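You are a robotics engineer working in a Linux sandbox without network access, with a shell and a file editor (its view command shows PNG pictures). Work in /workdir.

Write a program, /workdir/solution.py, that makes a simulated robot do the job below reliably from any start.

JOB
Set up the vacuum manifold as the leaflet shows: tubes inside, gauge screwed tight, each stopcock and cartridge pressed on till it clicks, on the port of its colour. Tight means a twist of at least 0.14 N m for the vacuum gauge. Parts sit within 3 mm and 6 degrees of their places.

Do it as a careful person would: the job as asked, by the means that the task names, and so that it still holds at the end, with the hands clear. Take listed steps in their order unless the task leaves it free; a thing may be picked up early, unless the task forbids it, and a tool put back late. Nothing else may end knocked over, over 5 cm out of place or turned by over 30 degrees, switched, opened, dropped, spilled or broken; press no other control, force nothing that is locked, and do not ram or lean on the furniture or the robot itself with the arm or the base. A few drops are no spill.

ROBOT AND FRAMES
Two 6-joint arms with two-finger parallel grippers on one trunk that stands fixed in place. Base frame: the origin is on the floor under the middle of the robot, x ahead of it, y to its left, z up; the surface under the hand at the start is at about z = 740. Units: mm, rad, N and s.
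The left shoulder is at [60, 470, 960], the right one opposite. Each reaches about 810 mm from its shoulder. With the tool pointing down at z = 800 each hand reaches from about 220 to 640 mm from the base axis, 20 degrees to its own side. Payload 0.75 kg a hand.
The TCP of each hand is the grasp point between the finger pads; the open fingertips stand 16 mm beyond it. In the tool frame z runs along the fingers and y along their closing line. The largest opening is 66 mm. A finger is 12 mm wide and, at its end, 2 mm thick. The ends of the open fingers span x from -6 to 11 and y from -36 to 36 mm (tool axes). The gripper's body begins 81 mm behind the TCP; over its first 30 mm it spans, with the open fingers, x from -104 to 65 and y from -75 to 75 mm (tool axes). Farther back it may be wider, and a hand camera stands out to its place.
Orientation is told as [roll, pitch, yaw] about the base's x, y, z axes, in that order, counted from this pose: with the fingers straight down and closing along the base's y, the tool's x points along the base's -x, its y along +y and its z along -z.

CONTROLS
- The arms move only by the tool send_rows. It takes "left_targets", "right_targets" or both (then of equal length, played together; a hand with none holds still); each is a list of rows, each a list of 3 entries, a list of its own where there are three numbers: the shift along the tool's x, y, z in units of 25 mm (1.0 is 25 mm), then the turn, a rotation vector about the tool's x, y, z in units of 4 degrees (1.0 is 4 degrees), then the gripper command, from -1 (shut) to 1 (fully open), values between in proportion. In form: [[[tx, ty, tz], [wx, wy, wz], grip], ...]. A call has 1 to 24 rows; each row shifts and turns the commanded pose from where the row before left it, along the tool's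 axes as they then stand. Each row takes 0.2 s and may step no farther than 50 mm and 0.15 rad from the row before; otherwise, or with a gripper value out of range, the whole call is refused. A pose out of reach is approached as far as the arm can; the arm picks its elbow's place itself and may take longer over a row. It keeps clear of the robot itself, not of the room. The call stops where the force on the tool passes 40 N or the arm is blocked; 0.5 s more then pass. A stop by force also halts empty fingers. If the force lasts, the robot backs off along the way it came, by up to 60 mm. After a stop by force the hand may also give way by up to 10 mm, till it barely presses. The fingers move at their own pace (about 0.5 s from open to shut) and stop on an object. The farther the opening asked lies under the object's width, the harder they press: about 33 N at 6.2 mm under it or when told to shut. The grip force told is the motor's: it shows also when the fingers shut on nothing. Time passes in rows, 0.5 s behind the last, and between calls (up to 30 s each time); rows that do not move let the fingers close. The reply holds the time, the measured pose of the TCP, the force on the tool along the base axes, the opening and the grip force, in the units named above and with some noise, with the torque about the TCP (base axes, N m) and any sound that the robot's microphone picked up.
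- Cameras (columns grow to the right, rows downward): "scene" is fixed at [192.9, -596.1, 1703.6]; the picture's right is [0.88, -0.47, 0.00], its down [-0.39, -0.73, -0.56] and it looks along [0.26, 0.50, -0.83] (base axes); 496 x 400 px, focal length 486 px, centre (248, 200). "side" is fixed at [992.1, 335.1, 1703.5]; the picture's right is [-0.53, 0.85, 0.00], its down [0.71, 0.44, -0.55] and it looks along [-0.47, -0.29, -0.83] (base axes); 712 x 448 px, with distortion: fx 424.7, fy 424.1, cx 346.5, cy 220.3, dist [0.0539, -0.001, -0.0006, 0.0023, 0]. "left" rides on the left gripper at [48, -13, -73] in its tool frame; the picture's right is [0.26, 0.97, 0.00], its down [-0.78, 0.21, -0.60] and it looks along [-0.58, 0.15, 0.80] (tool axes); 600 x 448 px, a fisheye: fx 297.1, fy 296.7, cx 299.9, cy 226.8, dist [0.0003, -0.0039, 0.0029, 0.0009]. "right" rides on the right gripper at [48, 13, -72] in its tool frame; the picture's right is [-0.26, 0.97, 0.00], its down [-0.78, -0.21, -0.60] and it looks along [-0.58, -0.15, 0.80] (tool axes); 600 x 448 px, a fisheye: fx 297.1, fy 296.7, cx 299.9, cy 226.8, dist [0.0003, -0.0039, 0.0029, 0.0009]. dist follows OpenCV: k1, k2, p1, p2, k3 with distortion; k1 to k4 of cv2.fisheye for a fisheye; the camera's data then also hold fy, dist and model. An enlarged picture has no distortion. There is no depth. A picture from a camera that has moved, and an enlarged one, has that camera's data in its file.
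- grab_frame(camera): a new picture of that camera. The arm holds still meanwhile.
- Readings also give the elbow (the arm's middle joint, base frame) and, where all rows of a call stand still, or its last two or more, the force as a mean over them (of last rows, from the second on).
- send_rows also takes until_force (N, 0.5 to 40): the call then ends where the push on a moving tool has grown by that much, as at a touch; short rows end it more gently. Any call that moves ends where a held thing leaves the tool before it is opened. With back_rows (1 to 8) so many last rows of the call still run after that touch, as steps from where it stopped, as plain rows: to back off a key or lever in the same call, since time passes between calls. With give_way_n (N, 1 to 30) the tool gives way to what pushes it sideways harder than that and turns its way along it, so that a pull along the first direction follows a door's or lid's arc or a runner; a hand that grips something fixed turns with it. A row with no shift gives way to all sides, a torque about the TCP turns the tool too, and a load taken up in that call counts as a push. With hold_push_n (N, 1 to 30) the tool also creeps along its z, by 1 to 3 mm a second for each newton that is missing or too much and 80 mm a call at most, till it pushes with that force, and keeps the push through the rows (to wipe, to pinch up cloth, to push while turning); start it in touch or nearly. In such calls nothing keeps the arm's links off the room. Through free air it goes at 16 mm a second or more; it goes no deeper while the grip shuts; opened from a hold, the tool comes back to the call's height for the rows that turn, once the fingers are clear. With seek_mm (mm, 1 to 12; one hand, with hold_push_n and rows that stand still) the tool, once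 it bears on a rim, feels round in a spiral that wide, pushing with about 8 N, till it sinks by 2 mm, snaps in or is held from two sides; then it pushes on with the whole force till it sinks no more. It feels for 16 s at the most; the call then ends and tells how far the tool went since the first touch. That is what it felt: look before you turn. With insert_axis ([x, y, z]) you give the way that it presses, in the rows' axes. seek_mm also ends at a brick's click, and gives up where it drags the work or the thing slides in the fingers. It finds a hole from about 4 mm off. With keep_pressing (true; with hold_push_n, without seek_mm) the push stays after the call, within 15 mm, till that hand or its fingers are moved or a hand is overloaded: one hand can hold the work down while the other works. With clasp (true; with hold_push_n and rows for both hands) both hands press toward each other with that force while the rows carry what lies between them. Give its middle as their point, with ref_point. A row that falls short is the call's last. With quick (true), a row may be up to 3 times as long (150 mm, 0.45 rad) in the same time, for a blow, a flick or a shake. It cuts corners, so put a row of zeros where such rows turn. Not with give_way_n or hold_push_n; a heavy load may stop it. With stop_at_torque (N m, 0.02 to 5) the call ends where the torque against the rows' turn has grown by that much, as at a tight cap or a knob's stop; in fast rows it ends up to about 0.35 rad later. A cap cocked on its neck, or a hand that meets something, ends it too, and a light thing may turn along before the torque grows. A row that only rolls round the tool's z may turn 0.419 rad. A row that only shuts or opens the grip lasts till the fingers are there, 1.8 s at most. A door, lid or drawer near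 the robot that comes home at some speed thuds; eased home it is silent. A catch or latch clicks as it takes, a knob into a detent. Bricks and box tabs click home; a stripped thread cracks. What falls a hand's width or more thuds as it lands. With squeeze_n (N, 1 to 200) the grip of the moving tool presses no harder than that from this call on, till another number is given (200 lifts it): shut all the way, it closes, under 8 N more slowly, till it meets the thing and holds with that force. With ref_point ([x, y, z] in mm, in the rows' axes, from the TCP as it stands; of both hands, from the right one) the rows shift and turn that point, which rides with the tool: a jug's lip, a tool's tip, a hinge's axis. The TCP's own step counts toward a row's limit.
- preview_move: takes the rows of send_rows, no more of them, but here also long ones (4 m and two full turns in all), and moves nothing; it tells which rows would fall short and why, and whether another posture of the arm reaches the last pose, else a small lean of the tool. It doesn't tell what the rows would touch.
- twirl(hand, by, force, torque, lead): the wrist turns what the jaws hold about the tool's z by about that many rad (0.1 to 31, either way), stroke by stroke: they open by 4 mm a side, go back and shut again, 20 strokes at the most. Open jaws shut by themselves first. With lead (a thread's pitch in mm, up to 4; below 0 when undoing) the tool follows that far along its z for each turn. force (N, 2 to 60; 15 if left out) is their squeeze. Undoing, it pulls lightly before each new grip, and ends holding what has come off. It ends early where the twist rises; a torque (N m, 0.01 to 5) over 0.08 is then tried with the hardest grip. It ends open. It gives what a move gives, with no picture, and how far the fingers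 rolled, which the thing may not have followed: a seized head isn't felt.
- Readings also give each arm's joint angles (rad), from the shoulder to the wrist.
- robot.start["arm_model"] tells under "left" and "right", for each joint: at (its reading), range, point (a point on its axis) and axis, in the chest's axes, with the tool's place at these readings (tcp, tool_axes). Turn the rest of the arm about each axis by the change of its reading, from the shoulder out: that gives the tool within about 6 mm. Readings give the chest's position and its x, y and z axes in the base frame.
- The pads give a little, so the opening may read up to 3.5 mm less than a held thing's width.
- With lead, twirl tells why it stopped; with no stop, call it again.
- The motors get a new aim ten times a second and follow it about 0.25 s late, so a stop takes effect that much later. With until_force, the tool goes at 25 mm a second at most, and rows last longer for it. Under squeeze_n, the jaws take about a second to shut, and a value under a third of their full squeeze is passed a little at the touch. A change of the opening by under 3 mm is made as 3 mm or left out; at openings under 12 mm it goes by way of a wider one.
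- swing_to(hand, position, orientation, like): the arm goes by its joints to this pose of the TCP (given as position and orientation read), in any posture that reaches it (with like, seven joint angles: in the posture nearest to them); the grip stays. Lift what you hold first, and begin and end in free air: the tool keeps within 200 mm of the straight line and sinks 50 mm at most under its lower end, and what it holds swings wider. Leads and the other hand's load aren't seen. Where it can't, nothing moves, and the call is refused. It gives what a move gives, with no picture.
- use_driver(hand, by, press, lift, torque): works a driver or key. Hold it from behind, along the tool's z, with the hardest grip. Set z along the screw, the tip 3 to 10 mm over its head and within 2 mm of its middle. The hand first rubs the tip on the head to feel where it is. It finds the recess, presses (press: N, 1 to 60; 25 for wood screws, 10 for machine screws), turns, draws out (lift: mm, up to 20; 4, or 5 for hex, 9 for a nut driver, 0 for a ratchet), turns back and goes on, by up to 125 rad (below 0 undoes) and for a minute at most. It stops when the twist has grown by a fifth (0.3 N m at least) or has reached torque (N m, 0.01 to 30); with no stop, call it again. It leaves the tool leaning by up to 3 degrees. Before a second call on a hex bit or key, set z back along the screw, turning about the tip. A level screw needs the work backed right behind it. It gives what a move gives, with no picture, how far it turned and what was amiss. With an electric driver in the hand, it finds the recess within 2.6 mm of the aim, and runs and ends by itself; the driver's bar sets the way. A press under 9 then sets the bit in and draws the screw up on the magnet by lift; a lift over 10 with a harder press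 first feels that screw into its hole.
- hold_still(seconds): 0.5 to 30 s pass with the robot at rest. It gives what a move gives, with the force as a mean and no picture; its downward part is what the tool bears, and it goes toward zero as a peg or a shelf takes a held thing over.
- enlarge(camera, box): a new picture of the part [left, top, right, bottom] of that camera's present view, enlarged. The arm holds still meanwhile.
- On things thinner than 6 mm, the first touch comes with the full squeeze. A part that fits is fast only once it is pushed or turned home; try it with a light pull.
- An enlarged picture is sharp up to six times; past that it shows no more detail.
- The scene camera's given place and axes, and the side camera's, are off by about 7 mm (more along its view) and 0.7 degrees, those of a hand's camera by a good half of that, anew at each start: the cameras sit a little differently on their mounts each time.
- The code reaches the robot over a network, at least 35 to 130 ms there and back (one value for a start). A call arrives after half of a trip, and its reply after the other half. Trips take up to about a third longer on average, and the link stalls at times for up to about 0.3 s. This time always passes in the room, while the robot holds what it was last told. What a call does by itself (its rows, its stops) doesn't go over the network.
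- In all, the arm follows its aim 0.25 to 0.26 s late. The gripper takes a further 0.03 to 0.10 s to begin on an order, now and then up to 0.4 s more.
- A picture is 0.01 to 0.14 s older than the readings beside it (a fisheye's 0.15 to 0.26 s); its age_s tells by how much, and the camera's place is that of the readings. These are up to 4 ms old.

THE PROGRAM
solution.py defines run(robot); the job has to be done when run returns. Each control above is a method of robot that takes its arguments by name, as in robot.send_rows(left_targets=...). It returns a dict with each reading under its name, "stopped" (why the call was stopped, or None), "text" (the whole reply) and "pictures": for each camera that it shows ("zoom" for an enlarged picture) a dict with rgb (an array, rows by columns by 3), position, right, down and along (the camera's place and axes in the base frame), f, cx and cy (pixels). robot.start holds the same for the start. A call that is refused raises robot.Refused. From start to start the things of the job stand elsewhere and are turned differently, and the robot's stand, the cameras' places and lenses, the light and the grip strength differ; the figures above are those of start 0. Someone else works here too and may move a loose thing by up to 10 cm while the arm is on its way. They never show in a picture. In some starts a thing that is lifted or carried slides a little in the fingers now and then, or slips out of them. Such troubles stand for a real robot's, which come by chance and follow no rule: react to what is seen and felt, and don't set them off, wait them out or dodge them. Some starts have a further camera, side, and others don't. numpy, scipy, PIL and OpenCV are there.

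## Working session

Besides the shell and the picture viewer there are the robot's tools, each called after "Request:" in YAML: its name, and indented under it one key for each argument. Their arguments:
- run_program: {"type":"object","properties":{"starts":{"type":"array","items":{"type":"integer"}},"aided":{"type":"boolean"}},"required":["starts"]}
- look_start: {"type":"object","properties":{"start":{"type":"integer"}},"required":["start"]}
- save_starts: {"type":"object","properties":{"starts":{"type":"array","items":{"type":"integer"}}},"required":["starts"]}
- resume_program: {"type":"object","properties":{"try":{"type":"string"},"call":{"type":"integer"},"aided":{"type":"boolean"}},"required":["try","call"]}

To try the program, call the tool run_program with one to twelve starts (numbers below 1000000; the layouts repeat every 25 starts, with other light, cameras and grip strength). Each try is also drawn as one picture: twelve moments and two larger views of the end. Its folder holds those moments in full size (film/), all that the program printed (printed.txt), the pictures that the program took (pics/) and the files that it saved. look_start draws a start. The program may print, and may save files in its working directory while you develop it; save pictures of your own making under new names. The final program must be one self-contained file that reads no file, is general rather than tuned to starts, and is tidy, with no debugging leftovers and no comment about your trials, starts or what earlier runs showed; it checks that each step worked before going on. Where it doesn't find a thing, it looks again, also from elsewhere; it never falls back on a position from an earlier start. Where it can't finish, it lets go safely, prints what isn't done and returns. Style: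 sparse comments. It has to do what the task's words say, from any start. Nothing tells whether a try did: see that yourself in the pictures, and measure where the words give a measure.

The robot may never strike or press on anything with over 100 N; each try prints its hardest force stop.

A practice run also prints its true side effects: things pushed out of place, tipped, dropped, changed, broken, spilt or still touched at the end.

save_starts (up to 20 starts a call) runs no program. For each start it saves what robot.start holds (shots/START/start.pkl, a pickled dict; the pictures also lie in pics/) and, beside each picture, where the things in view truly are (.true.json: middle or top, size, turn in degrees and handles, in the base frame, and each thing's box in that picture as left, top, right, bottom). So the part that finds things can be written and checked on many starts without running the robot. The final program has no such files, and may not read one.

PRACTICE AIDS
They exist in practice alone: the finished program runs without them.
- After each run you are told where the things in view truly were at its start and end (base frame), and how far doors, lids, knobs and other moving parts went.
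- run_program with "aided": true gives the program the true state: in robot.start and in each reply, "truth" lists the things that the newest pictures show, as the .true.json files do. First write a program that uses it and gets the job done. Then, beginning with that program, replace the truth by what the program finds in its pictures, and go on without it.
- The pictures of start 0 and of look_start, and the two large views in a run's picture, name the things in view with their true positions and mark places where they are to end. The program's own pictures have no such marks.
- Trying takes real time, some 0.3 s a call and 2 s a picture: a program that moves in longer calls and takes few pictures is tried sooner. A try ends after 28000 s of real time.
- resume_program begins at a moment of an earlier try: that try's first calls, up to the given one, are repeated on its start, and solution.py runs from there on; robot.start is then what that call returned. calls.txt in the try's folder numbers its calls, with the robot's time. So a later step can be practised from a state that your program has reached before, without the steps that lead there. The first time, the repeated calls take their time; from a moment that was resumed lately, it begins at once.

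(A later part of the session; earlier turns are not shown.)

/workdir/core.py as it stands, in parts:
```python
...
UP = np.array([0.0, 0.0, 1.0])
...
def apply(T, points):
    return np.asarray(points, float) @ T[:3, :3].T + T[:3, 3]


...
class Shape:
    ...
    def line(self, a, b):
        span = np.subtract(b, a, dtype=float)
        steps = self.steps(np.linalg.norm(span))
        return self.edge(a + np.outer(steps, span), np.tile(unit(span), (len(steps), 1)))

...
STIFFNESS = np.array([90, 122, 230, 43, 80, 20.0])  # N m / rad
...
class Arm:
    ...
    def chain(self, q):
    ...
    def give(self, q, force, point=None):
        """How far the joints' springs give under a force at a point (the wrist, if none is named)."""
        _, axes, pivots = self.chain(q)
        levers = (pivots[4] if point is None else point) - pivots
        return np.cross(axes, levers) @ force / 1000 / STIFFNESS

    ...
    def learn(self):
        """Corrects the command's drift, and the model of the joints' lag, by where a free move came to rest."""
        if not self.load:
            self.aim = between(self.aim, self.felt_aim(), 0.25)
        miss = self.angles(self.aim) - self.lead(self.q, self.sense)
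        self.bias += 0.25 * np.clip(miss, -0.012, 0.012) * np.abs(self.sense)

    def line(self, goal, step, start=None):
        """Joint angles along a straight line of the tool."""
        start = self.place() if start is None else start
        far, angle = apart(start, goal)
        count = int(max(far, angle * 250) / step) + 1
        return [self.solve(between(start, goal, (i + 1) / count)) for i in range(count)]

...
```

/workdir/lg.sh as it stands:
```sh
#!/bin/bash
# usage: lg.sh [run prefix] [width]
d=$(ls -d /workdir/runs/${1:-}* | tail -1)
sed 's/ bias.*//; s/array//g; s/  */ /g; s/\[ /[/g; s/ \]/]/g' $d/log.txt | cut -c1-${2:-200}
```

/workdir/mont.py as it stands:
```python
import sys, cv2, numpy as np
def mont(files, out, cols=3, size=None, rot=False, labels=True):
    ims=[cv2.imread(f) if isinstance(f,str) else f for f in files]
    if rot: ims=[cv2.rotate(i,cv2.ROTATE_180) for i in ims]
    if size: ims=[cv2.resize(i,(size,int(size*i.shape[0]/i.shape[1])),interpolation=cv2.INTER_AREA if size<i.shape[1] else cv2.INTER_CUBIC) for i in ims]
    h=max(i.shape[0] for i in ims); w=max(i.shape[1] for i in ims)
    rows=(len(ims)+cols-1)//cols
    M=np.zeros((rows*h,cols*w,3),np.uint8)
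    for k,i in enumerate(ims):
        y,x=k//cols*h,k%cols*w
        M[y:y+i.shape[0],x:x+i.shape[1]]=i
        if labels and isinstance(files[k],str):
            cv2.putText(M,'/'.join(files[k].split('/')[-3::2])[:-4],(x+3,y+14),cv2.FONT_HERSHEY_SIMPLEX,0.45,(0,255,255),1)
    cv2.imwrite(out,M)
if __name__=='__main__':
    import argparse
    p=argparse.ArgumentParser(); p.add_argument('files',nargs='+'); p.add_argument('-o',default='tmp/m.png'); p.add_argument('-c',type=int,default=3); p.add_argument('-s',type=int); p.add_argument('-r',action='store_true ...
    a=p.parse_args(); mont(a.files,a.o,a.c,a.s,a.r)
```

```bash
cd /workdir; ./lg.sh 023_start2 150 | sed -n '/= put_gauge/,$p' | grep -E 'measure right lid|roll|=====|press|jaws' | head -75; python3 mont.py runs/023_start1/ov/{242_lid,245_lid,244_held_gauge,275_lid}.jpg runs/023_start4/ov/{278_lid,316_stopcock_rack}.jpg -o tmp/a.png -c 3 -s 600
```

```text
[237] ===== put_gauge
[239] measure right lid (([343.2, 23.9, 830.4]), -73.5, 'lean 0.2') sc 0.95 sh 0.95 n 631 d [-0.7 2.1 -0.2] [-0.2 0.1 -0.3] 0.2s
[248] jaws [('right', 0.0, 38.7, 32.6, ([416.9, -379.3, 790.7]))]
[254] measure right lid (([342.7, 24.9, 830.1]), -73.5, 'lean 0.2') sc 0.96 sh 0.20 n 124 d [-1.6 0.6 -0.4] [0. 0.2 -0.1] 0.1s
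[257] measure right lid (([343. , 24.4, 829.9]), -73.5, 'lean 0.4') sc 0.97 sh 0.18 n 117 d [-0.4 0.6 -0.5] [0.4 0.2 -0.1] 0.1s
[258] roll [0.7 -1.1 7.5] q6 -2.60 F [8.3 12.1 -1.9] Tz -0.03 gap 38.7
[263] roll [-0.5 0.8 -4.9] q6 2.58 F [10.8 13.1 4.2] Tz 0.07 gap 38.7
[265] jaws [('right', 52, 51.7, 0.0, ([356. , -77.7, 915.3]))]
[267] roll [0.4 0.1 -6.3] q6 -2.58 F [5.5 8.9 -2.6] Tz -0.03 gap 51.7
[268] jaws [('right', 0.0, 38.7, 18.9, ([355.4, -76.4, 913.5]))]
[270] roll [-0.9 0.2 -6.7] q6 -0.09 F [-7.5 -9.6 0.] Tz 0.12 gap 38.7
[272] roll [0.5 0.6 -7.3] q6 2.40 F [11.7 14.5 1.5] Tz 0.07 gap 38.7
[273] jaws [('right', 52, 51.7, 0.0, ([355.8, -76.8, 912.5]))]
[275] roll [-0.2 -0.5 -6.7] q6 -2.59 F [10.9 15.8 0.4] Tz -0.07 gap 51.7
[276] jaws [('right', 0.0, 38.9, 19.5, ([356.4, -76.7, 912.9]))]
[277] roll [-1.1 -0.4 -6.9] q6 -1.58 F [-9.5 -15.2 0.] Tz 0.03 gap 38.9
[278] roll [-1.7 0.5 -7.2] q6 -0.59 F [-8. -11. 1.1] Tz 0.03 gap 38.9
[279] roll [-1. 0.5 -7.3] q6 0.40 F [5. 6.5 0.4] Tz 0.09 gap 38.9
[280] roll [0.1 0.7 -7.6] q6 1.39 F [4.6 6.5 0.] Tz 0.13 gap 38.9
[281] roll [0.7 0.4 -7.7] q6 2.38 F [5.2 7.2 -1.2] Tz 0.05 gap 38.9
[282] jaws [('right', 52, 51.7, 0.1, ([356.4, -76.4, 912.7]))]
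[284] roll [-1.1 -0.9 -8.1] q6 -2.59 F [10.7 15.7 -0.] Tz 0.0 gap 51.7
[285] jaws [('right', 0.0, 38.5, 19.1, ([356.8, -77.2, 912.6]))]
[286] roll [-1.3 -0.5 -7.4] q6 -1.59 F [-7.5 -12. 1.] Tz 0.04 gap 38.5
[287] roll [-1.9 0.3 -7.7] q6 -0.60 F [-9.3 -13.1 0.5] Tz 0.04 gap 38.5
[288] roll [-1.2 0.6 -7.7] q6 0.38 F [6. 9.2 0.2] Tz 0.08 gap 38.5
[289] roll [-1.1 0.4 -8.1] q6 1.35 F [10.8 13.4 2.] Tz 0.41 gap 38.9
[290] roll [-2.6 -0.4 -8.5] q6 1.48 F [9.9 10.4 0.6] Tz 0.34 gap 38.5
[291] jaws [('right', 0.0, 38.3, 32.2, ([358. , -78.8, 911.3]))]
[292] jaws [('right', 56, 56.3, 0.1, ([357.5, -79.5, 911.8]))]
[293] ===== put_cock:0
[303] jaws [('right', 0.0, 12.8, 33.0, ([391.9, -250.7, 782.5]))]
[309] measure right lid (([342.6, 24. , 831.]), -73.8, 'lean 0.1') sc 0.86 sh 0.40 n 240 d [0.1 -0.1 0.7] [-0.1 0. -0.3] 0.1s
[312] measure right lid (([342.6, 24.3, 832.1]), -73.8, 'lean 0.0') sc 0.90 sh 0.37 n 244 d [-0.2 -0.1 1.7] [-0. 0. -0.4] 0.1s
[317] press True h -0.1 [8.5 15.6 5.6]
[318] jaws [('right', 0.0, 12.8, 33.1, ([300.8, 110.9, 905.4]))]
[319] jaws [('right', 26, 25.7, 0.2, ([300.7, 111.1, 905.8]))]
[320] ===== put_cock:1
[327] jaws [('right', 0.0, 12.5, 32.7, ([405.3, -328.5, 781.5]))]
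[333] measure right lid (([342.6, 24.1, 831.6]), -74.0, 'lean 0.1') sc 0.86 sh 0.48 n 300 d [-0.1 -0.1 0.9] [-0. -0.1 -0.4] 0.1s
[336] measure right lid (([342.4, 24.2, 831.6]), -73.8, 'lean 0.1') sc 0.88 sh 0.40 n 267 d [-0.1 -0.2 0.8] [0.1 -0. -0.2] 0.1s
[340] press True h -0.1 [-0.8 -2.1 -2.6]
[341] jaws [('right', 0.0, 12.5, 33.2, ([308.9, 76.1, 906.9]))]
[342] jaws [('right', 26, 25.5, 0.0, ([308.5, 76.4, 907.]))]
[343] ===== put_cock:2
[354] jaws [('right', 0.0, 13.0, 32.9, ([379.1, -169.9, 783.]))]
[360] measure right lid (([341.9, 23.4, 831.]), -73.4, 'lean 0.1') sc 0.93 sh 0.45 n 303 d [0.5 -0.9 0.1] [0. 0.1 0.3] 0.2s
[363] measure right lid (([341.7, 23.4, 831.]), -73.4, 'lean 0.1') sc 0.91 sh 0.40 n 273 d [0.4 -1. 0.1] [0. 0.1 0.2] 0.2s
[369] press True h 0.3 [3.5 2.8 1.5]
[370] jaws [('right', 0.0, 13.0, 33.1, ([320. , 44.1, 905.3]))]
[371] jaws [('right', 26, 26.0, 0.1, ([318.5, 45. , 905.1]))]
[372] ===== put_cock:3
[379] jaws [('right', 0.0, 13.0, 33.3, ([383.7, -210.5, 782.4]))]
[385] measure right lid (([341.7, 23.2, 831.5]), -73.5, 'lean 0.3') sc 0.84 sh 0.44 n 265 d [0.5 -0.9 0.6] [-0.3 -0.1 0.1] 0.2s
[388] measure right lid (([341.6, 23.6, 831.]), -73.3, 'lean 0.2') sc 0.84 sh 0.37 n 227 d [0.1 -0.9 0.1] [-0.1 0.2 0.3] 0.2s
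[397] press True h 0.3 [1.3 1.6 0.2]
[398] jaws [('right', 0.0, 12.8, 32.7, ([329.9, 8.6, 904.6]))]
[399] jaws [('right', 26, 25.7, 0.0, ([329.6, 8.8, 904.8]))]
[400] ===== put_cock:4
[408] jaws [('right', 0.0, 12.8, 33.1, ([399. , -289.6, 782.7]))]
[414] measure right lid (([341.7, 22.9, 830.7]), -73.5, 'lean 0.3') sc 0.72 sh 0.44 n 267 d [0.7 -0.9 -0.3] [-0.2 -0.2 0.] 0.2s
[417] measure right lid (([341. , 22.4, 830.9]), -72.9, 'lean 0.3') sc 0.74 sh 0.38 n 215 d [1. -1.7 -0.] [0.2 -0.3 0.7] 0.6s
[423] press True h 0.2 [2.8 1.9 -0.2]
[424] jaws [('right', 0.0, 12.8, 33.0, ([339.7, -26.3, 905.]))]
[425] jaws [('right', 26, 25.7, 0.1, ([338.9, -26.1, 905.8]))]
[426] ===== put_cartridge:0
[435] jaws [('right', 0.0, 15.6, 33.4, ([570.2, -385.7, 808.7]))]
[441] measure right lid (([342.5, 22.3, 831.6]), -73.6, 'lean 0.2') sc 0.87 sh 0.61 n 485 d [1.6 -0.3 0.8] [-0.1 -0.2 -0.1] 0.2s
[444] measure right lid (([342.4, 22.3, 831.6]), -73.6, 'lean 0.2') sc 0.89 sh 0.55 n 410 d [1.4 -0.3 0.7] [-0.1 -0.2 -0.] 0.2s
[448] press True h 0.1 [3.2 10.3 2.]
[449] jaws [('right', 0.0, 15.6, 32.9, ([298. , 109.6, 959.4]))]
[450] jaws [('right', 26, 25.7, 0.1, ([298.1, 109.4, 960.9]))]
[451] ===== put_cartridge:1
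[458] jaws [('right', 0.0, 15.0, 33.4, ([556.2, -257. , 808.8]))]
[463] measure right lid (([342.4, 22.4, 831.3]), -73.6, 'lean 0.0') sc 0.89 sh 0.70 n 502 d [1.1 -0.2 0.5] [-0. 0. -0.] 0.2s
```

View /workdir/tmp/a.png

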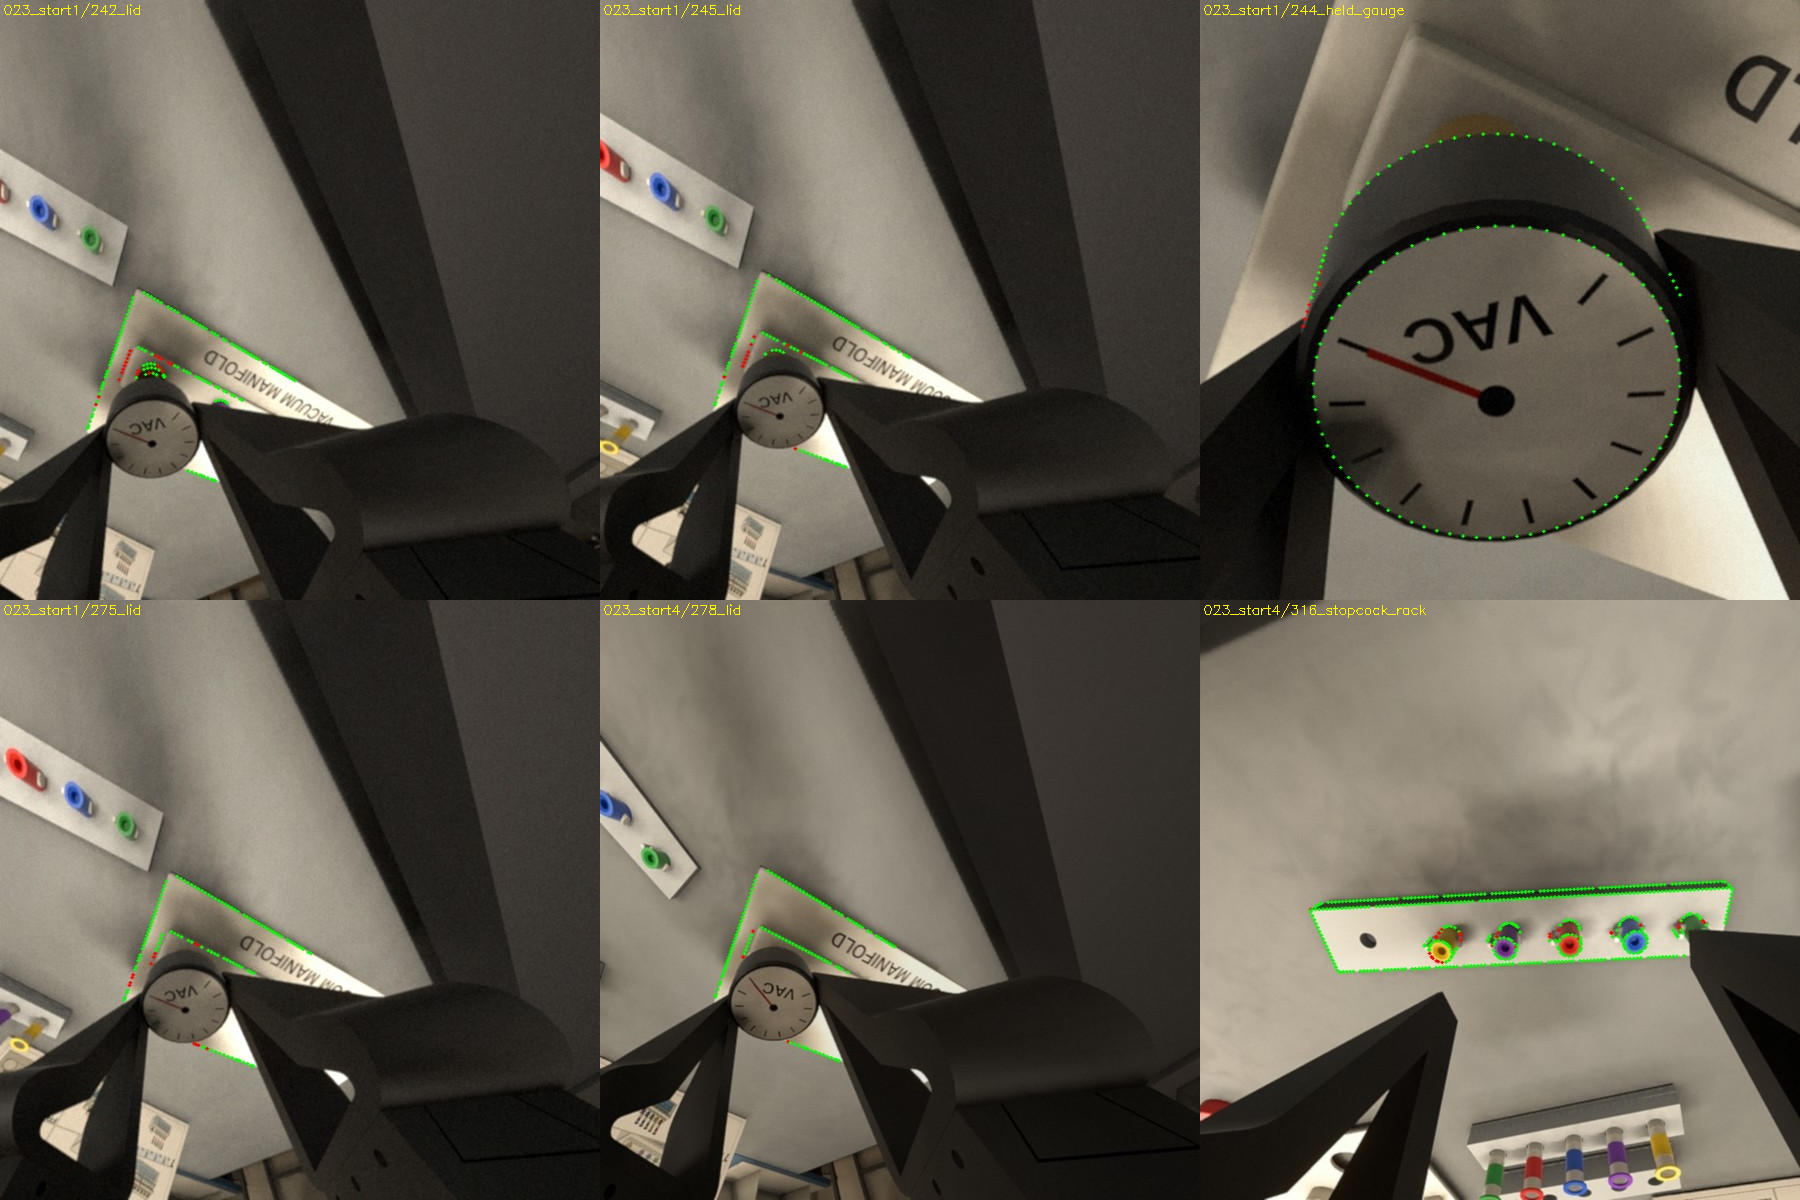

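```bash
cd /workdir; ./lg.sh 023_start2 150 | sed -n '/= put_cartridge:3/,$p' | head -62 | grep -v 'cartridge rack'; python3 mont.py runs/023_start4/ov/{264,267}_stop*.jpg runs/023_start1/ov/{230,233}_stop*.jpg $(ls runs/023_start2/ov/*_lid.jpg | tail -2) -o tmp/a.png -c 3 -s 520
```

```text
[501] ===== put_cartridge:3
[503] travel right [563.2 -343.8 850.] miss [-1.4 -1.6 0.5] 0.4 deg gap 66.0 str 455 q5 0.66
[505] slide right [562.7 -343.6 845.8] miss [-0.4 -1. 1.2] 0.2 deg gap 27.9 str 454 q5 0.65
[506] slide right [562.7 -343.6 809.8] miss [-0.9 -0.7 -1.6] 0.3 deg gap 27.9 str 450 q5 0.56
[508] slide right [563. -343.4 809.7] miss [-1.8 -1. -1.9] 0.5 deg gap 27.9 str 451 q5 0.56
[509] slide right [563. -343.4 809.7] miss [-1.4 1.1 -1.1] 0.3 deg gap 27.9 str 451 q5 0.56
[510] slide right [563. -343.4 809.7] miss [1.6 0.8 1.3] 0.2 deg gap 27.9 str 451 q5 0.56
[511] slide right [563. -343.4 809.7] miss [0.4 -0.2 -0.2] 0.2 deg gap 27.9 str 451 q5 0.56
[512] jaws [('right', 0.0, 15.4, 33.0, ([563.3, -343.3, 809.7]))]
[513] slide right [563.3 -343.3 844.3] miss [0.6 0.9 -0.9] 0.4 deg gap 15.4 str 454 q5 0.64
[514] inspect cartridge True sc 0.97 sh 0.74 n 116 pinch [0. 0.1 10.9] tip d [-0.6 0.1 -0.8] rot [0. -0.4 -0.] lean 0.2 gap 15.4 0.0s
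[514] took ('cartridge', 2) (0.9304378650402816, 25, 130.0, 140.0) 0.7s
[516] travel right [327.5 10.2 993.7] miss [1.1 0.7 -1.3] 0.3 deg gap 15.4 str 517 q5 1.00
[517] inspect cartridge True sc 0.96 sh 0.73 n 111 pinch [0. 0.1 10.9] tip d [0. -0. -0.] rot [0. 0. -0.] lean 0.3 gap 15.4 0.0s
[518] measure right lid (([338.1, 38.8, 838.6]), -73.1, 'lean 3.3') sc 0.84 sh 0.64 n 451 d [-15.9 0.3 7.8] [-0.2 3.3 0.5] 1.0s
[519] slide right [326. 18.5 980.8] miss [-0.1 0.8 0.5] 0.4 deg gap 15.4 str 510 q5 0.92
[520] inspect cartridge True sc 0.95 sh 0.73 n 110 pinch [0. 0.1 10.8] tip d [-0. 0. -0.] rot [-0. -0. 0.] lean 3.3 gap 15.4 0.0s
[521] measure right lid (([337.6, 38.7, 838.5]), -73.1, 'lean 3.2') sc 0.88 sh 0.63 n 489 d [-1.4 -0.6 5.9] [-0.3 3.2 0.4] 0.3s
[522] slide right [325.8 18.7 977.7] miss [-1.3 0.2 -1.9] 0.3 deg gap 15.4 str 509 q5 0.90
[523] slide right [325.8 18.7 977.7] miss [-1.2 -0.4 -0.6] 0.4 deg gap 15.4 str 509 q5 0.91
[524] slide right [325.8 18.7 977.7] miss [-1. -0.3 -0.3] 0.3 deg gap 15.4 str 509 q5 0.91
[525] slide right [325.8 18.7 977.7] miss [-0.6 0.5 0.1] 0.3 deg gap 15.4 str 509 q5 0.91
[526] lower to 5.0 push 0 got [-1.3 -0.7 7.6] [-0. -0.1 -0.4] F [4.6 7.2 4.4] gap 15.4
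[527] lower to 0 push 2.5 got [-1.6 0.7 4.5] [0.4 0.3 0.] F [-2.4 -2.1 2.9] gap 15.4
[528] >> send_rows None | heard: snap
[528] press True h -0.2 [-8.2 -13.4 -7.5]
[529] jaws [('right', 0.0, 15.4, 33.4, ([324.5, 17.3, 966.6]))]
[530] jaws [('right', 26, 26.4, 0.0, ([324. , 17.7, 967.1]))]
[531] slide right [324. 17.7 1012.1] miss [-0.9 -0.9 -1.6] 0.3 deg gap 26.4 str 524 q5 1.02
[531] checkpoint put_cartridge3
[531] ===== put_cartridge:4
[533] travel right [559.1 -299.7 849.9] miss [-0.7 -0.4 0.5] 0.5 deg gap 66.0 str 461 q5 0.65
[535] slide right [559.1 -299.2 845.7] miss [-0.8 -0.9 1.] 0.4 deg gap 27.9 str 461 q5 0.64
[536] slide right [559.1 -299.2 809.7] miss [0.3 -0.6 -0.9] 0.2 deg gap 27.9 str 457 q5 0.56
[538] jaws [('right', 0.0, 15.2, 33.3, ([559. , -299.5, 808.6]))]
[539] slide right [559. -299.5 843.2] miss [-0.8 0.9 -1.6] 0.4 deg gap 15.2 str 461 q5 0.64
[540] inspect cartridge True sc 0.92 sh 0.73 n 110 pinch [-0.3 0.2 10.3] tip d [0.6 0.3 -0.4] rot [-0.2 0.1 0.1] lean 0.5 gap 15.2 0.0s
[540] took ('cartridge', 1) (0.9382507718695378, 25, 80.0, 140.0) 0.6s
[541] travel right [333.4 -9. 994.7] miss [1.8 -0.4 1.7] 0.5 deg gap 15.2 str 504 q5 0.99
[542] inspect cartridge True sc 0.94 sh 0.73 n 112 pinch [-0.3 0.2 10.2] tip d [0. 0. -0.1] rot [-0. -0.1 0.] lean 0.5 gap 15.2 0.0s
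[543] measure right lid (([336. , 38.5, 838.2]), -73.4, 'lean 3.3') sc 0.86 sh 0.52 n 512 d [-0.1 -1. 5.8] [-0.2 3.3 -0.1] 0.3s
[544] slide right [333.9 -15.2 977.7] miss [2. 0.8 -1.] 0.3 deg gap 15.2 str 486 q5 0.86
[545] inspect cartridge True sc 0.97 sh 0.73 n 115 pinch [-0.3 0.2 10.2] tip d [0. -0. 0.] rot [0. 0. -0.] lean 3.3 gap 15.2 0.0s
[546] measure right lid (([334.4, 39. , 838.]), -73.3, 'lean 3.0') sc 0.88 sh 0.48 n 466 d [-0. -0.2 5.7] [-0.3 3. 0.1] 1.1s
[547] slide right [332.5 -14.1 974.8] miss [-0.8 0.6 0.1] 0.3 deg gap 15.2 str 486 q5 0.86
[548] lower to 5.0 push 0 got [-0.8 0.4 7.4] [0.2 0.1 -0.4] F [0.3 -1.3 0.5] gap 15.2
[549] lower to 0 push 2.5 got [-0.6 1.8 4.1] [0.5 0.2 -0.1] F [-3.6 -7.4 1.6] gap 15.2
[550] >> send_rows None | heard: snap
[550] press True h -0.5 [4.9 6.7 2.6]
[551] jaws [('right', 0.0, 15.0, 33.2, ([332.2, -13.6, 963.4]))]
[552] jaws [('right', 26, 26.0, 0.0, ([331.2, -13.8, 963.7]))]
[553] slide right [331.2 -13.8 1008.7] miss [-2.1 -0.6 -0.9] 0.4 deg gap 26.0 str 500 q5 0.96
[553] checkpoint put_cartridge4
[553] ===== finish
[554] travel right [256.3 17.5 1025.3] miss [-1.8 -0.2 -0.6] 0.5 deg gap 66.0 str 566 q5 1.53
[555] measure right lid (([335.1, 40.1, 838.3]), -73.2, 'lean 3.3') sc 0.88 sh 0.82 n 852 d [-1.9 0.9 5.9] [-0.1 3.3 0.4] 1.3s
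[556] travel right [329.9 -423.1 989.9] miss [-1.1 0.6 1.9] 0.8 deg gap 66.0 str 360 q5 1.29
[556] checkpoint finish
```

View /workdir/tmp/a.png

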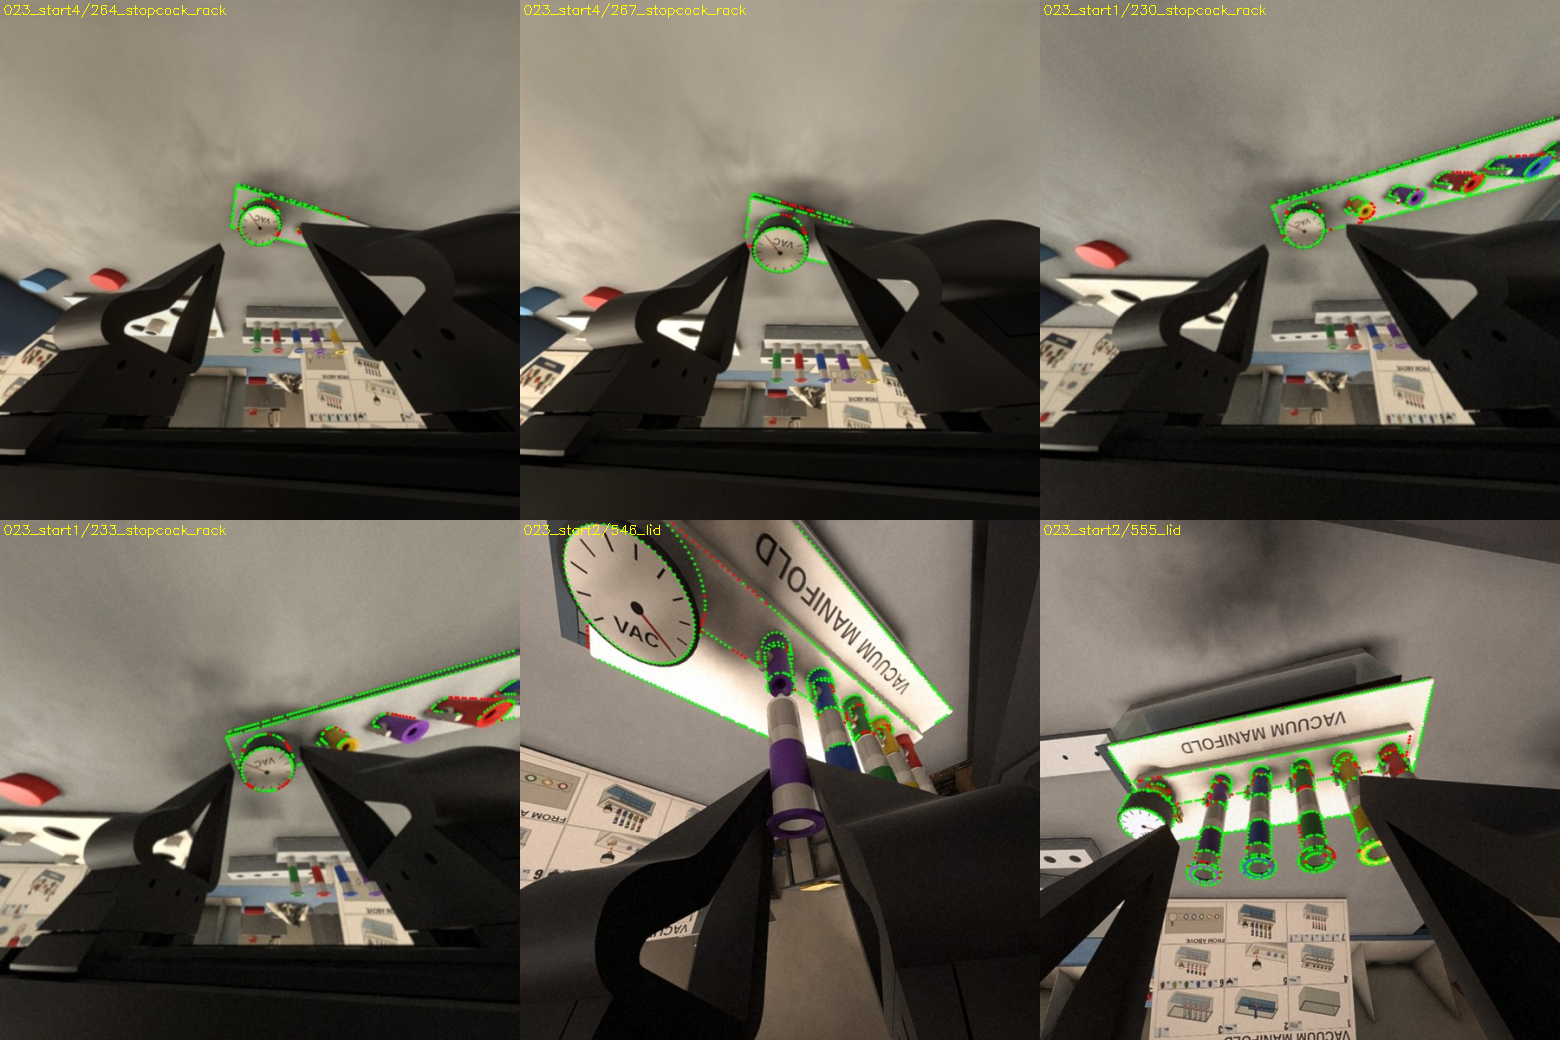

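```bash
cd /workdir; ./lg.sh 023_start2 150 | awk -F'[][]' '$2>=486 && $2<=503'; cat > tmp/fr.py <<'EOF'
import numpy as np,glob,sys
np.set_printoptions(precision=1,suppress=True,linewidth=200)
for f in sorted(glob.glob(f'runs/{sys.argv[1]}*/learn.txt')):
    L=[l.split() for l in open(f)]
    for side in('left','right'):
        D=np.array([[float(x) for x in l[1:]] for l in L if l[0]==side])
        load,q,s,m=D[:,0],D[:,1:7],D[:,7:13],D[:,13:19]*1000
        out=[]
        for j in range(6):
            k=s[:,j]!=0
            p,n=m[s[:,j]>0,j],m[s[:,j]<0,j]
            out.append('%5.1f/%5.1f(%3.1f)'%((np.median(p)+np.median(n))/2,(np.median(p)-np.median(n))/2,np.std(np.r_[p-np.median(p),n-np.median(n)])) if len(p) and len(n) else '   -   ')
        print(f[5:15],side[0],len(D),*out)
EOF
python3 tmp/fr.py 023
```

```text
[486] inspect cartridge True sc 0.96 sh 0.72 n 111 pinch [0.1 0. 11.9] tip d [0.1 -0.1 -0.1] rot [0.1 0. -0.] lean 0.5 gap 15.2 0.0s
[487] measure right lid (([342.2, 23. , 831.3]), -73.6, 'lean 0.2') sc 0.90 sh 0.71 n 528 d [0.4 -0.2 0.5] [-0.1 0.1 -0.] 0.2s
[488] slide right [317.6 42.8 975.3] miss [0.5 1.4 -0.] 0.4 deg gap 15.2 str 531 q5 0.99
[489] inspect cartridge True sc 0.94 sh 0.72 n 109 pinch [0.1 0. 12.] tip d [-0. -0. 0.] rot [-0. -0. 0.] lean 0.4 gap 15.2 0.0s
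[490] measure right lid (([342.4, 23.4, 831.2]), -73.6, 'lean 0.2') sc 0.87 sh 0.66 n 474 d [0.1 0.2 0.3] [0.1 0.2 -0.] 0.2s
[491] slide right [317.5 42.9 972.1] miss [0.8 1.4 2.6] 0.2 deg gap 15.2 str 529 q5 0.99
[492] slide right [317.5 42.9 972.1] miss [-0.2 -0.8 -0.8] 0.3 deg gap 15.2 str 529 q5 0.99
[493] slide right [317.5 42.9 972.1] miss [-0.6 -0.8 -1.6] 0.4 deg gap 15.2 str 529 q5 0.98
[494] slide right [317.5 42.9 972.1] miss [-0.3 -0.7 -1.2] 0.3 deg gap 15.2 str 529 q5 0.98
[495] slide right [317.5 42.9 972.1] miss [0.4 0.5 0.3] 0.3 deg gap 15.2 str 529 q5 0.97
[496] lower to 5.0 push 0 got [-0.7 -1. 5.7] [0. 0.2 0.] F [-4.7 -10.5 -4.1] gap 15.2
[497] lower to 0 push 2.5 got [0.1 -0.1 4.1] [0.3 0. 0.1] F [-4.8 -9.6 1.1] gap 15.2
[498] >> send_rows None | heard: snap
[498] press True h -0.3 [2.2 5. 3.5]
[499] jaws [('right', 0.0, 15.2, 32.7, ([317.4, 42.4, 961.]))]
[500] jaws [('right', 26, 26.2, 0.0, ([317.6, 41.5, 960.7]))]
[501] slide right [317.6 41.5 1005.7] miss [0.4 -3.3 -12.1] 1.5 deg gap 26.2 str 543 q5 1.09
[501] checkpoint put_cartridge2
[501] ===== put_cartridge:3
[503] travel right [563.2 -343.8 850.] miss [-1.4 -1.6 0.5] 0.4 deg gap 66.0 str 455 q5 0.66
023_start1 l 36  -0.1/  4.5(3.0)  -0.7/ 19.7(6.5)  -1.9/  7.6(4.8)   0.3/  4.9(2.3)   0.3/  3.7(4.0)   0.5/  4.9(4.5)
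023_start1 r 63  -0.7/  2.5(2.5)  -1.3/ 15.1(4.0)  -0.6/  7.5(5.9)   0.1/  2.8(4.7)  -0.2/  3.1(4.2)  -0.2/  2.6(4.6)
023_start2 l 44   0.3/  2.6(3.2)   0.4/ 17.4(5.3)  -1.4/ 13.0(6.5)  -0.0/  4.7(3.2)   0.6/  7.1(5.1)   0.7/  1.6(5.4)
023_start2 r 152   0.2/  3.3(3.0)  -5.3/ 19.6(4.9)  -1.9/  7.1(7.7)   0.1/  4.1(6.1)  -0.4/  4.3(5.9)   0.7/  3.2(6.7)
023_start3 l 41   1.6/  3.7(1.2)   0.6/ 22.3(8.0)  -6.1/ 13.6(13.0)   2.0/  6.3(2.2)   3.8/  7.7(8.9)   0.6/  0.8(3.6)
023_start3 r 16  -0.8/  2.0(2.9)  -0.3/ 14.4(4.3)   0.8/  7.3(6.1)  -0.7/  3.8(3.1)   1.5/  6.6(5.2)  -1.2/  2.4(4.2)
023_start4 l 46  -0.1/  3.9(2.0)   0.6/ 19.7(5.8)  -1.9/  9.3(6.3)   0.0/  5.0(4.4)  -0.0/  4.6(4.8)   0.7/  4.6(4.2)
023_start4 r 66  -0.4/  3.2(2.6)  -0.7/ 15.3(3.9)  -1.4/  7.9(4.5)  -1.0/  4.4(6.2)   1.3/  3.7(4.5)   0.0/  3.2(6.6)
```

```bash
cd /workdir; cat > tmp/fr2.py <<'EOF'
import numpy as np,glob,sys,pickle
sys.path.insert(0,'/workdir')
from core import *
import matplotlib; matplotlib.use('Agg'); import matplotlib.pyplot as plt
n,job=pickle.load(open('runs/023_start2/ck_prepare.pkl','rb'))
fig,ax=plt.subplots(2,6,figsize=(20,8))
for c,f in enumerate(sorted(glob.glob('runs/023*/learn.txt'))):
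    L=[l.split() for l in open(f)]
    for r,arm in enumerate(job.arms):
        D=np.array([[float(x) for x in l[1:]] for l in L if l[0]==arm.side])
        load,q,s,m=D[:,0],D[:,1:7],D[:,7:13],D[:,13:19]*1000
        G=np.array([np.abs(arm.give(x,UP)*STIFFNESS) + 0 for x in q]); G2=np.array([np.abs(arm.give(x,UP,arm.chain(x)[0][:3,3])*STIFFNESS) for x in q])
        for j in range(6):
            k=s[:,j]!=0; X=G2[:,j] if j in(1,2,3,4) else G2[:,1]
            for sg,mk in((1,'^'),(-1,'v')):
                kk=s[:,j]==sg; ax[r,j].scatter(X[kk],m[kk,j],c='C%d'%c,marker=mk,s=15+load[kk]*20); ax[r,j].set_title(arm.side+str(j)); ax[r,j].grid(True)
plt.tight_layout(); plt.savefig('tmp/a.png',dpi=85)
EOF
python3 tmp/fr2.py
```

```text
Traceback (most recent call last):
  File "/workdir/tmp/fr2.py", line 4, in <module>
    import matplotlib; matplotlib.use('Agg'); import matplotlib.pyplot as plt
    ^^^^^^^^^^^^^^^^^
ModuleNotFoundError: No module named 'matplotlib'
```

View /workdir/tmp/a.png

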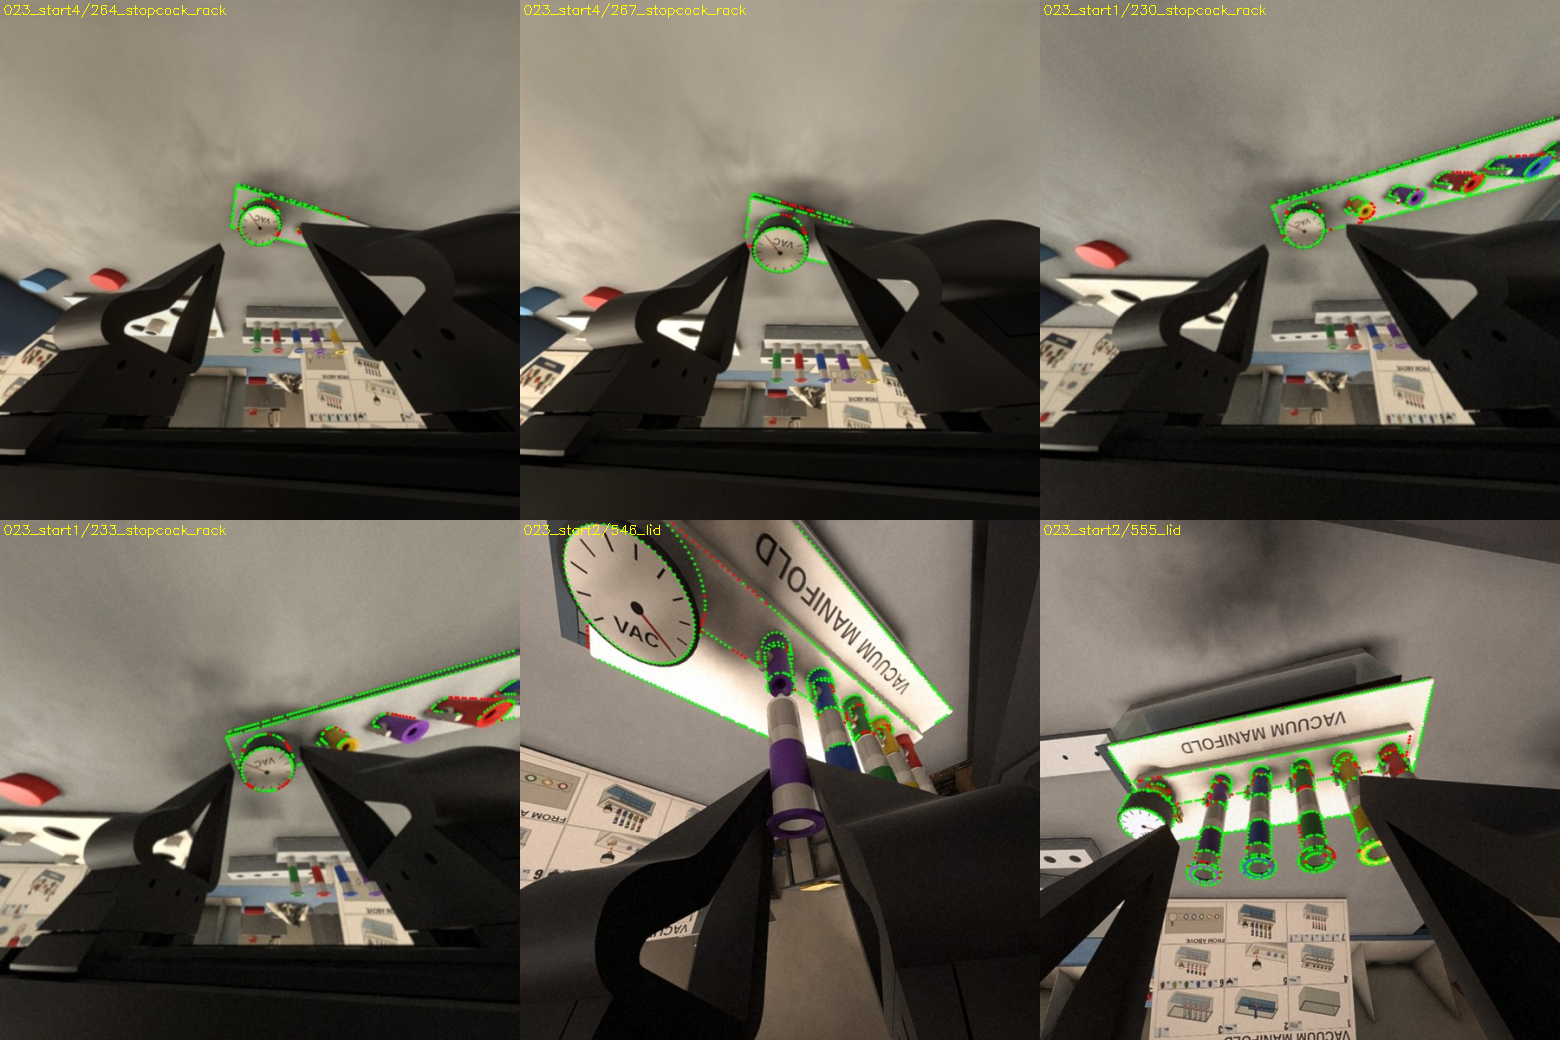

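```bash
cd /workdir; cat > plot.py <<'EOF'
import cv2,numpy as np
COL=[(200,80,0),(0,140,255),(0,160,0),(0,0,220),(160,0,160),(0,0,0),(160,160,0),(90,90,160)]*3
def scatter(series,title='',w=330,h=380,ylim=None):
    """series: list of (x,y,colour index,marker 0/1/2)"""
    im=np.full((h,w,3),255,np.uint8); X=np.concatenate([s[0] for s in series]); Y=np.concatenate([s[1] for s in series])
    x0,x1=X.min(),X.max()+1e-9; y0,y1=ylim or (np.percentile(Y,1),np.percentile(Y,99)+1e-9)
    fx=lambda x:int(35+(x-x0)/(x1-x0)*(w-45)); fy=lambda y:int(h-20-(y-y0)/(y1-y0)*(h-40))
    st=10**np.floor(np.log10((y1-y0)/2)); st*=(0.5 if (y1-y0)/st<4 else 2 if (y1-y0)/st>12 else 1)
    for y in np.arange(np.ceil(y0/st)*st,y1,st): cv2.line(im,(35,fy(y)),(w,fy(y)),(220,220,220)); cv2.putText(im,'%g'%round(y,4),(0,fy(y)+4),0,.35,(0,0,0))
    for x in (x0,(x0+x1)/2,x1): cv2.putText(im,'%.3g'%x,(fx(x)-22,h-4),0,.35,(0,0,0))
    for x,y,c,m in series:
        for a,b in zip(x,y): cv2.drawMarker(im,(fx(a),fy(b)),COL[c],[cv2.MARKER_TRIANGLE_UP,cv2.MARKER_TRIANGLE_DOWN,cv2.MARKER_CROSS][m],6)
    cv2.putText(im,title,(40,14),0,.45,(0,0,0)); return im
EOF
cat > tmp/fr2.py <<'EOF'
import numpy as np,glob,sys,pickle
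sys.path.insert(0,'/workdir')
from core import *
from plot import scatter; from mont import mont
n,job=pickle.load(open('runs/023_start2/ck_prepare.pkl','rb'))
S={}
for c,f in enumerate(sorted(glob.glob(f'runs/{sys.argv[1]}*/learn.txt'))):
    L=[l.split() for l in open(f)]
    for r,arm in enumerate(job.arms):
        D=np.array([[float(x) for x in l[1:]] for l in L if l[0]==arm.side])
        load,q,s,m=D[:,0],D[:,1:7],D[:,7:13],D[:,13:19]*1000
        G2=np.array([np.abs(arm.give(x,UP,arm.chain(x)[0][:3,3])*STIFFNESS) for x in q])
        for j in range(6):
            X=G2[:,j] if j in(1,2,3,4) else G2[:,1]
            for sg,mk in((1,0),(-1,1)):
                kk=s[:,j]==sg; S.setdefault((r,j),[]).append((X[kk],m[kk,j],c,mk))
mont([scatter(S[k],str(k)) for k in sorted(S)],'tmp/a.png',6)
EOF
python3 tmp/fr2.py 023
```

```text
(no output)
```

View /workdir/tmp/a.png

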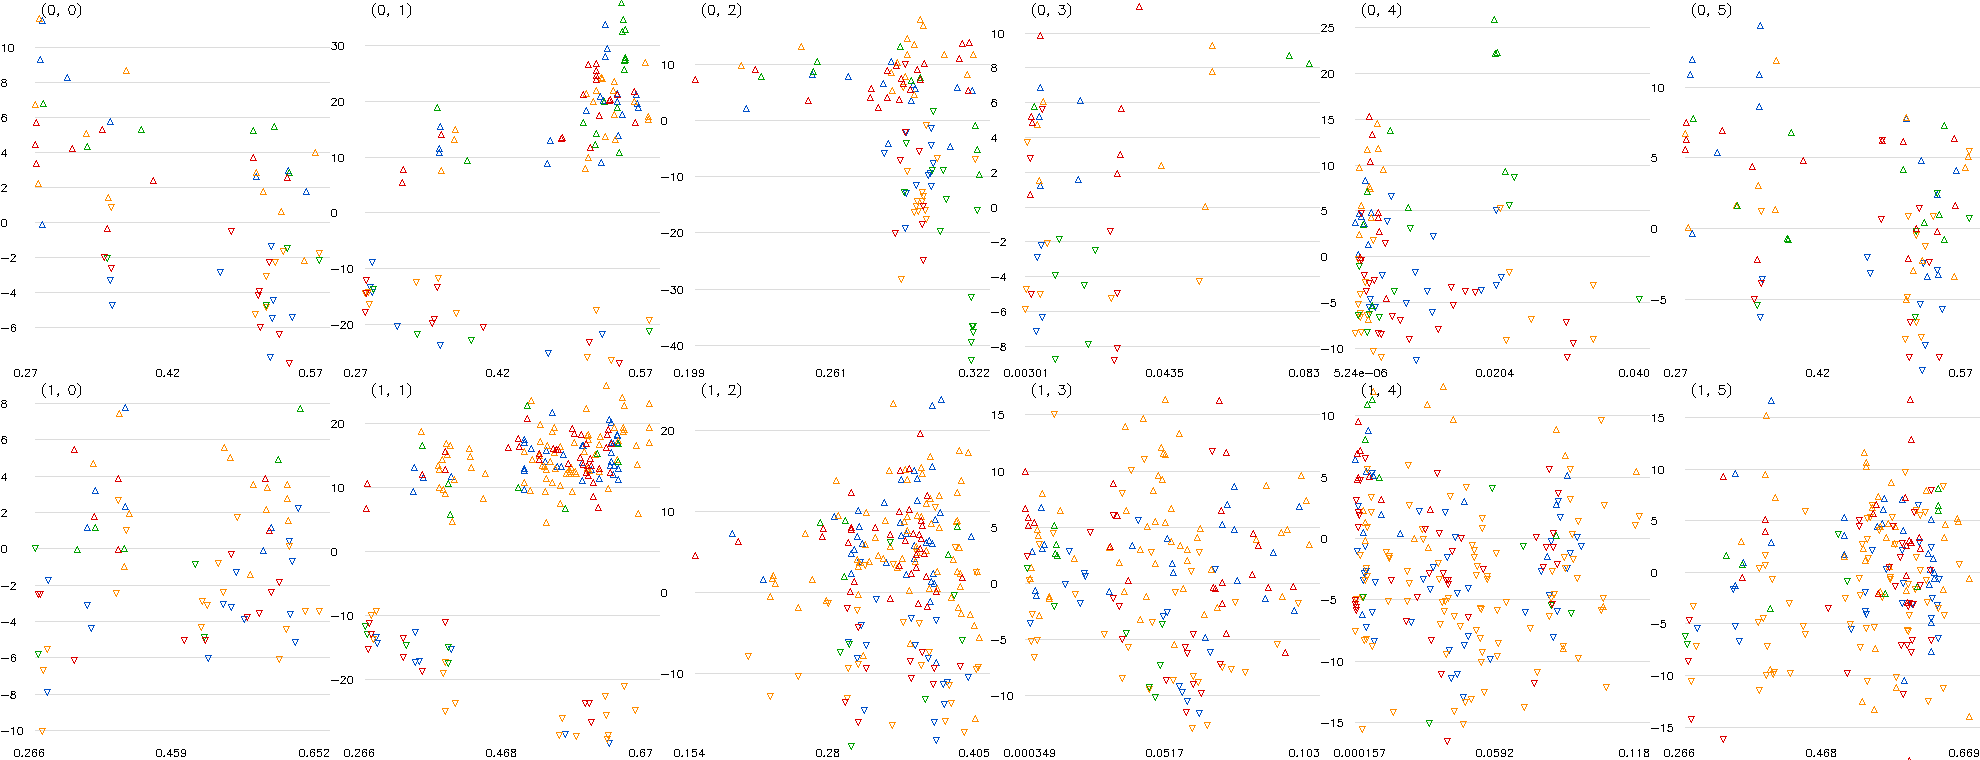

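```bash
cd /workdir; cat > tmp/fr3.py <<'EOF'
import numpy as np,glob,sys,pickle
sys.path.insert(0,'/workdir')
from core import *
from plot import scatter; from mont import mont
n,job=pickle.load(open('runs/023_start2/ck_prepare.pkl','rb'))
S={};R={}
for c,f in enumerate(sorted(glob.glob(f'runs/{sys.argv[1]}*/learn.txt'))):
    L=[l.split() for l in open(f)]; Dr=[l.split() for l in open(f.replace('learn','drift'))]
    dm={tuple(l[4:10]):np.array(l[16:22],float) for l in Dr}
    for r,arm in enumerate(job.arms):
        Ls=[l for l in L if l[0]==arm.side]
        D=np.array([[float(x) for x in l[1:]] for l in Ls]); d=np.array([dm[tuple(l[2:8])] for l in Ls])*1000
        load,q,s,m=D[:,0],D[:,1:7],D[:,7:13],D[:,13:19]*1000+d
        G2=np.array([np.abs(arm.give(x,UP,arm.chain(x)[0][:3,3]*.5+.5*apply(arm.chain(x)[0],arm.wrist))*STIFFNESS) for x in q])
        for j in range(6):
            X=G2[:,j] if j in(1,2,3,4) else G2[:,1]
            for sg,mk in((1,0),(-1,1)):
                kk=s[:,j]==sg; S.setdefault((r,j),[]).append((X[kk],m[kk,j],c,mk))
        if c==1:
            A=np.array([[float(x) for x in [l[0]]+l[10:22]] for l in Dr if l[1]==arm.side])
            for j in range(6): R[2+r,j]=[(A[:,0],A[:,7+j]*1000,0,2)]
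S.update({k:v for k,v in R.items() if k[0]==3})
mont([scatter(S[k],str(k),h=330) for k in sorted(S)],'tmp/a.png',6)
EOF
python3 tmp/fr3.py 023
```

```text
(no output)
```

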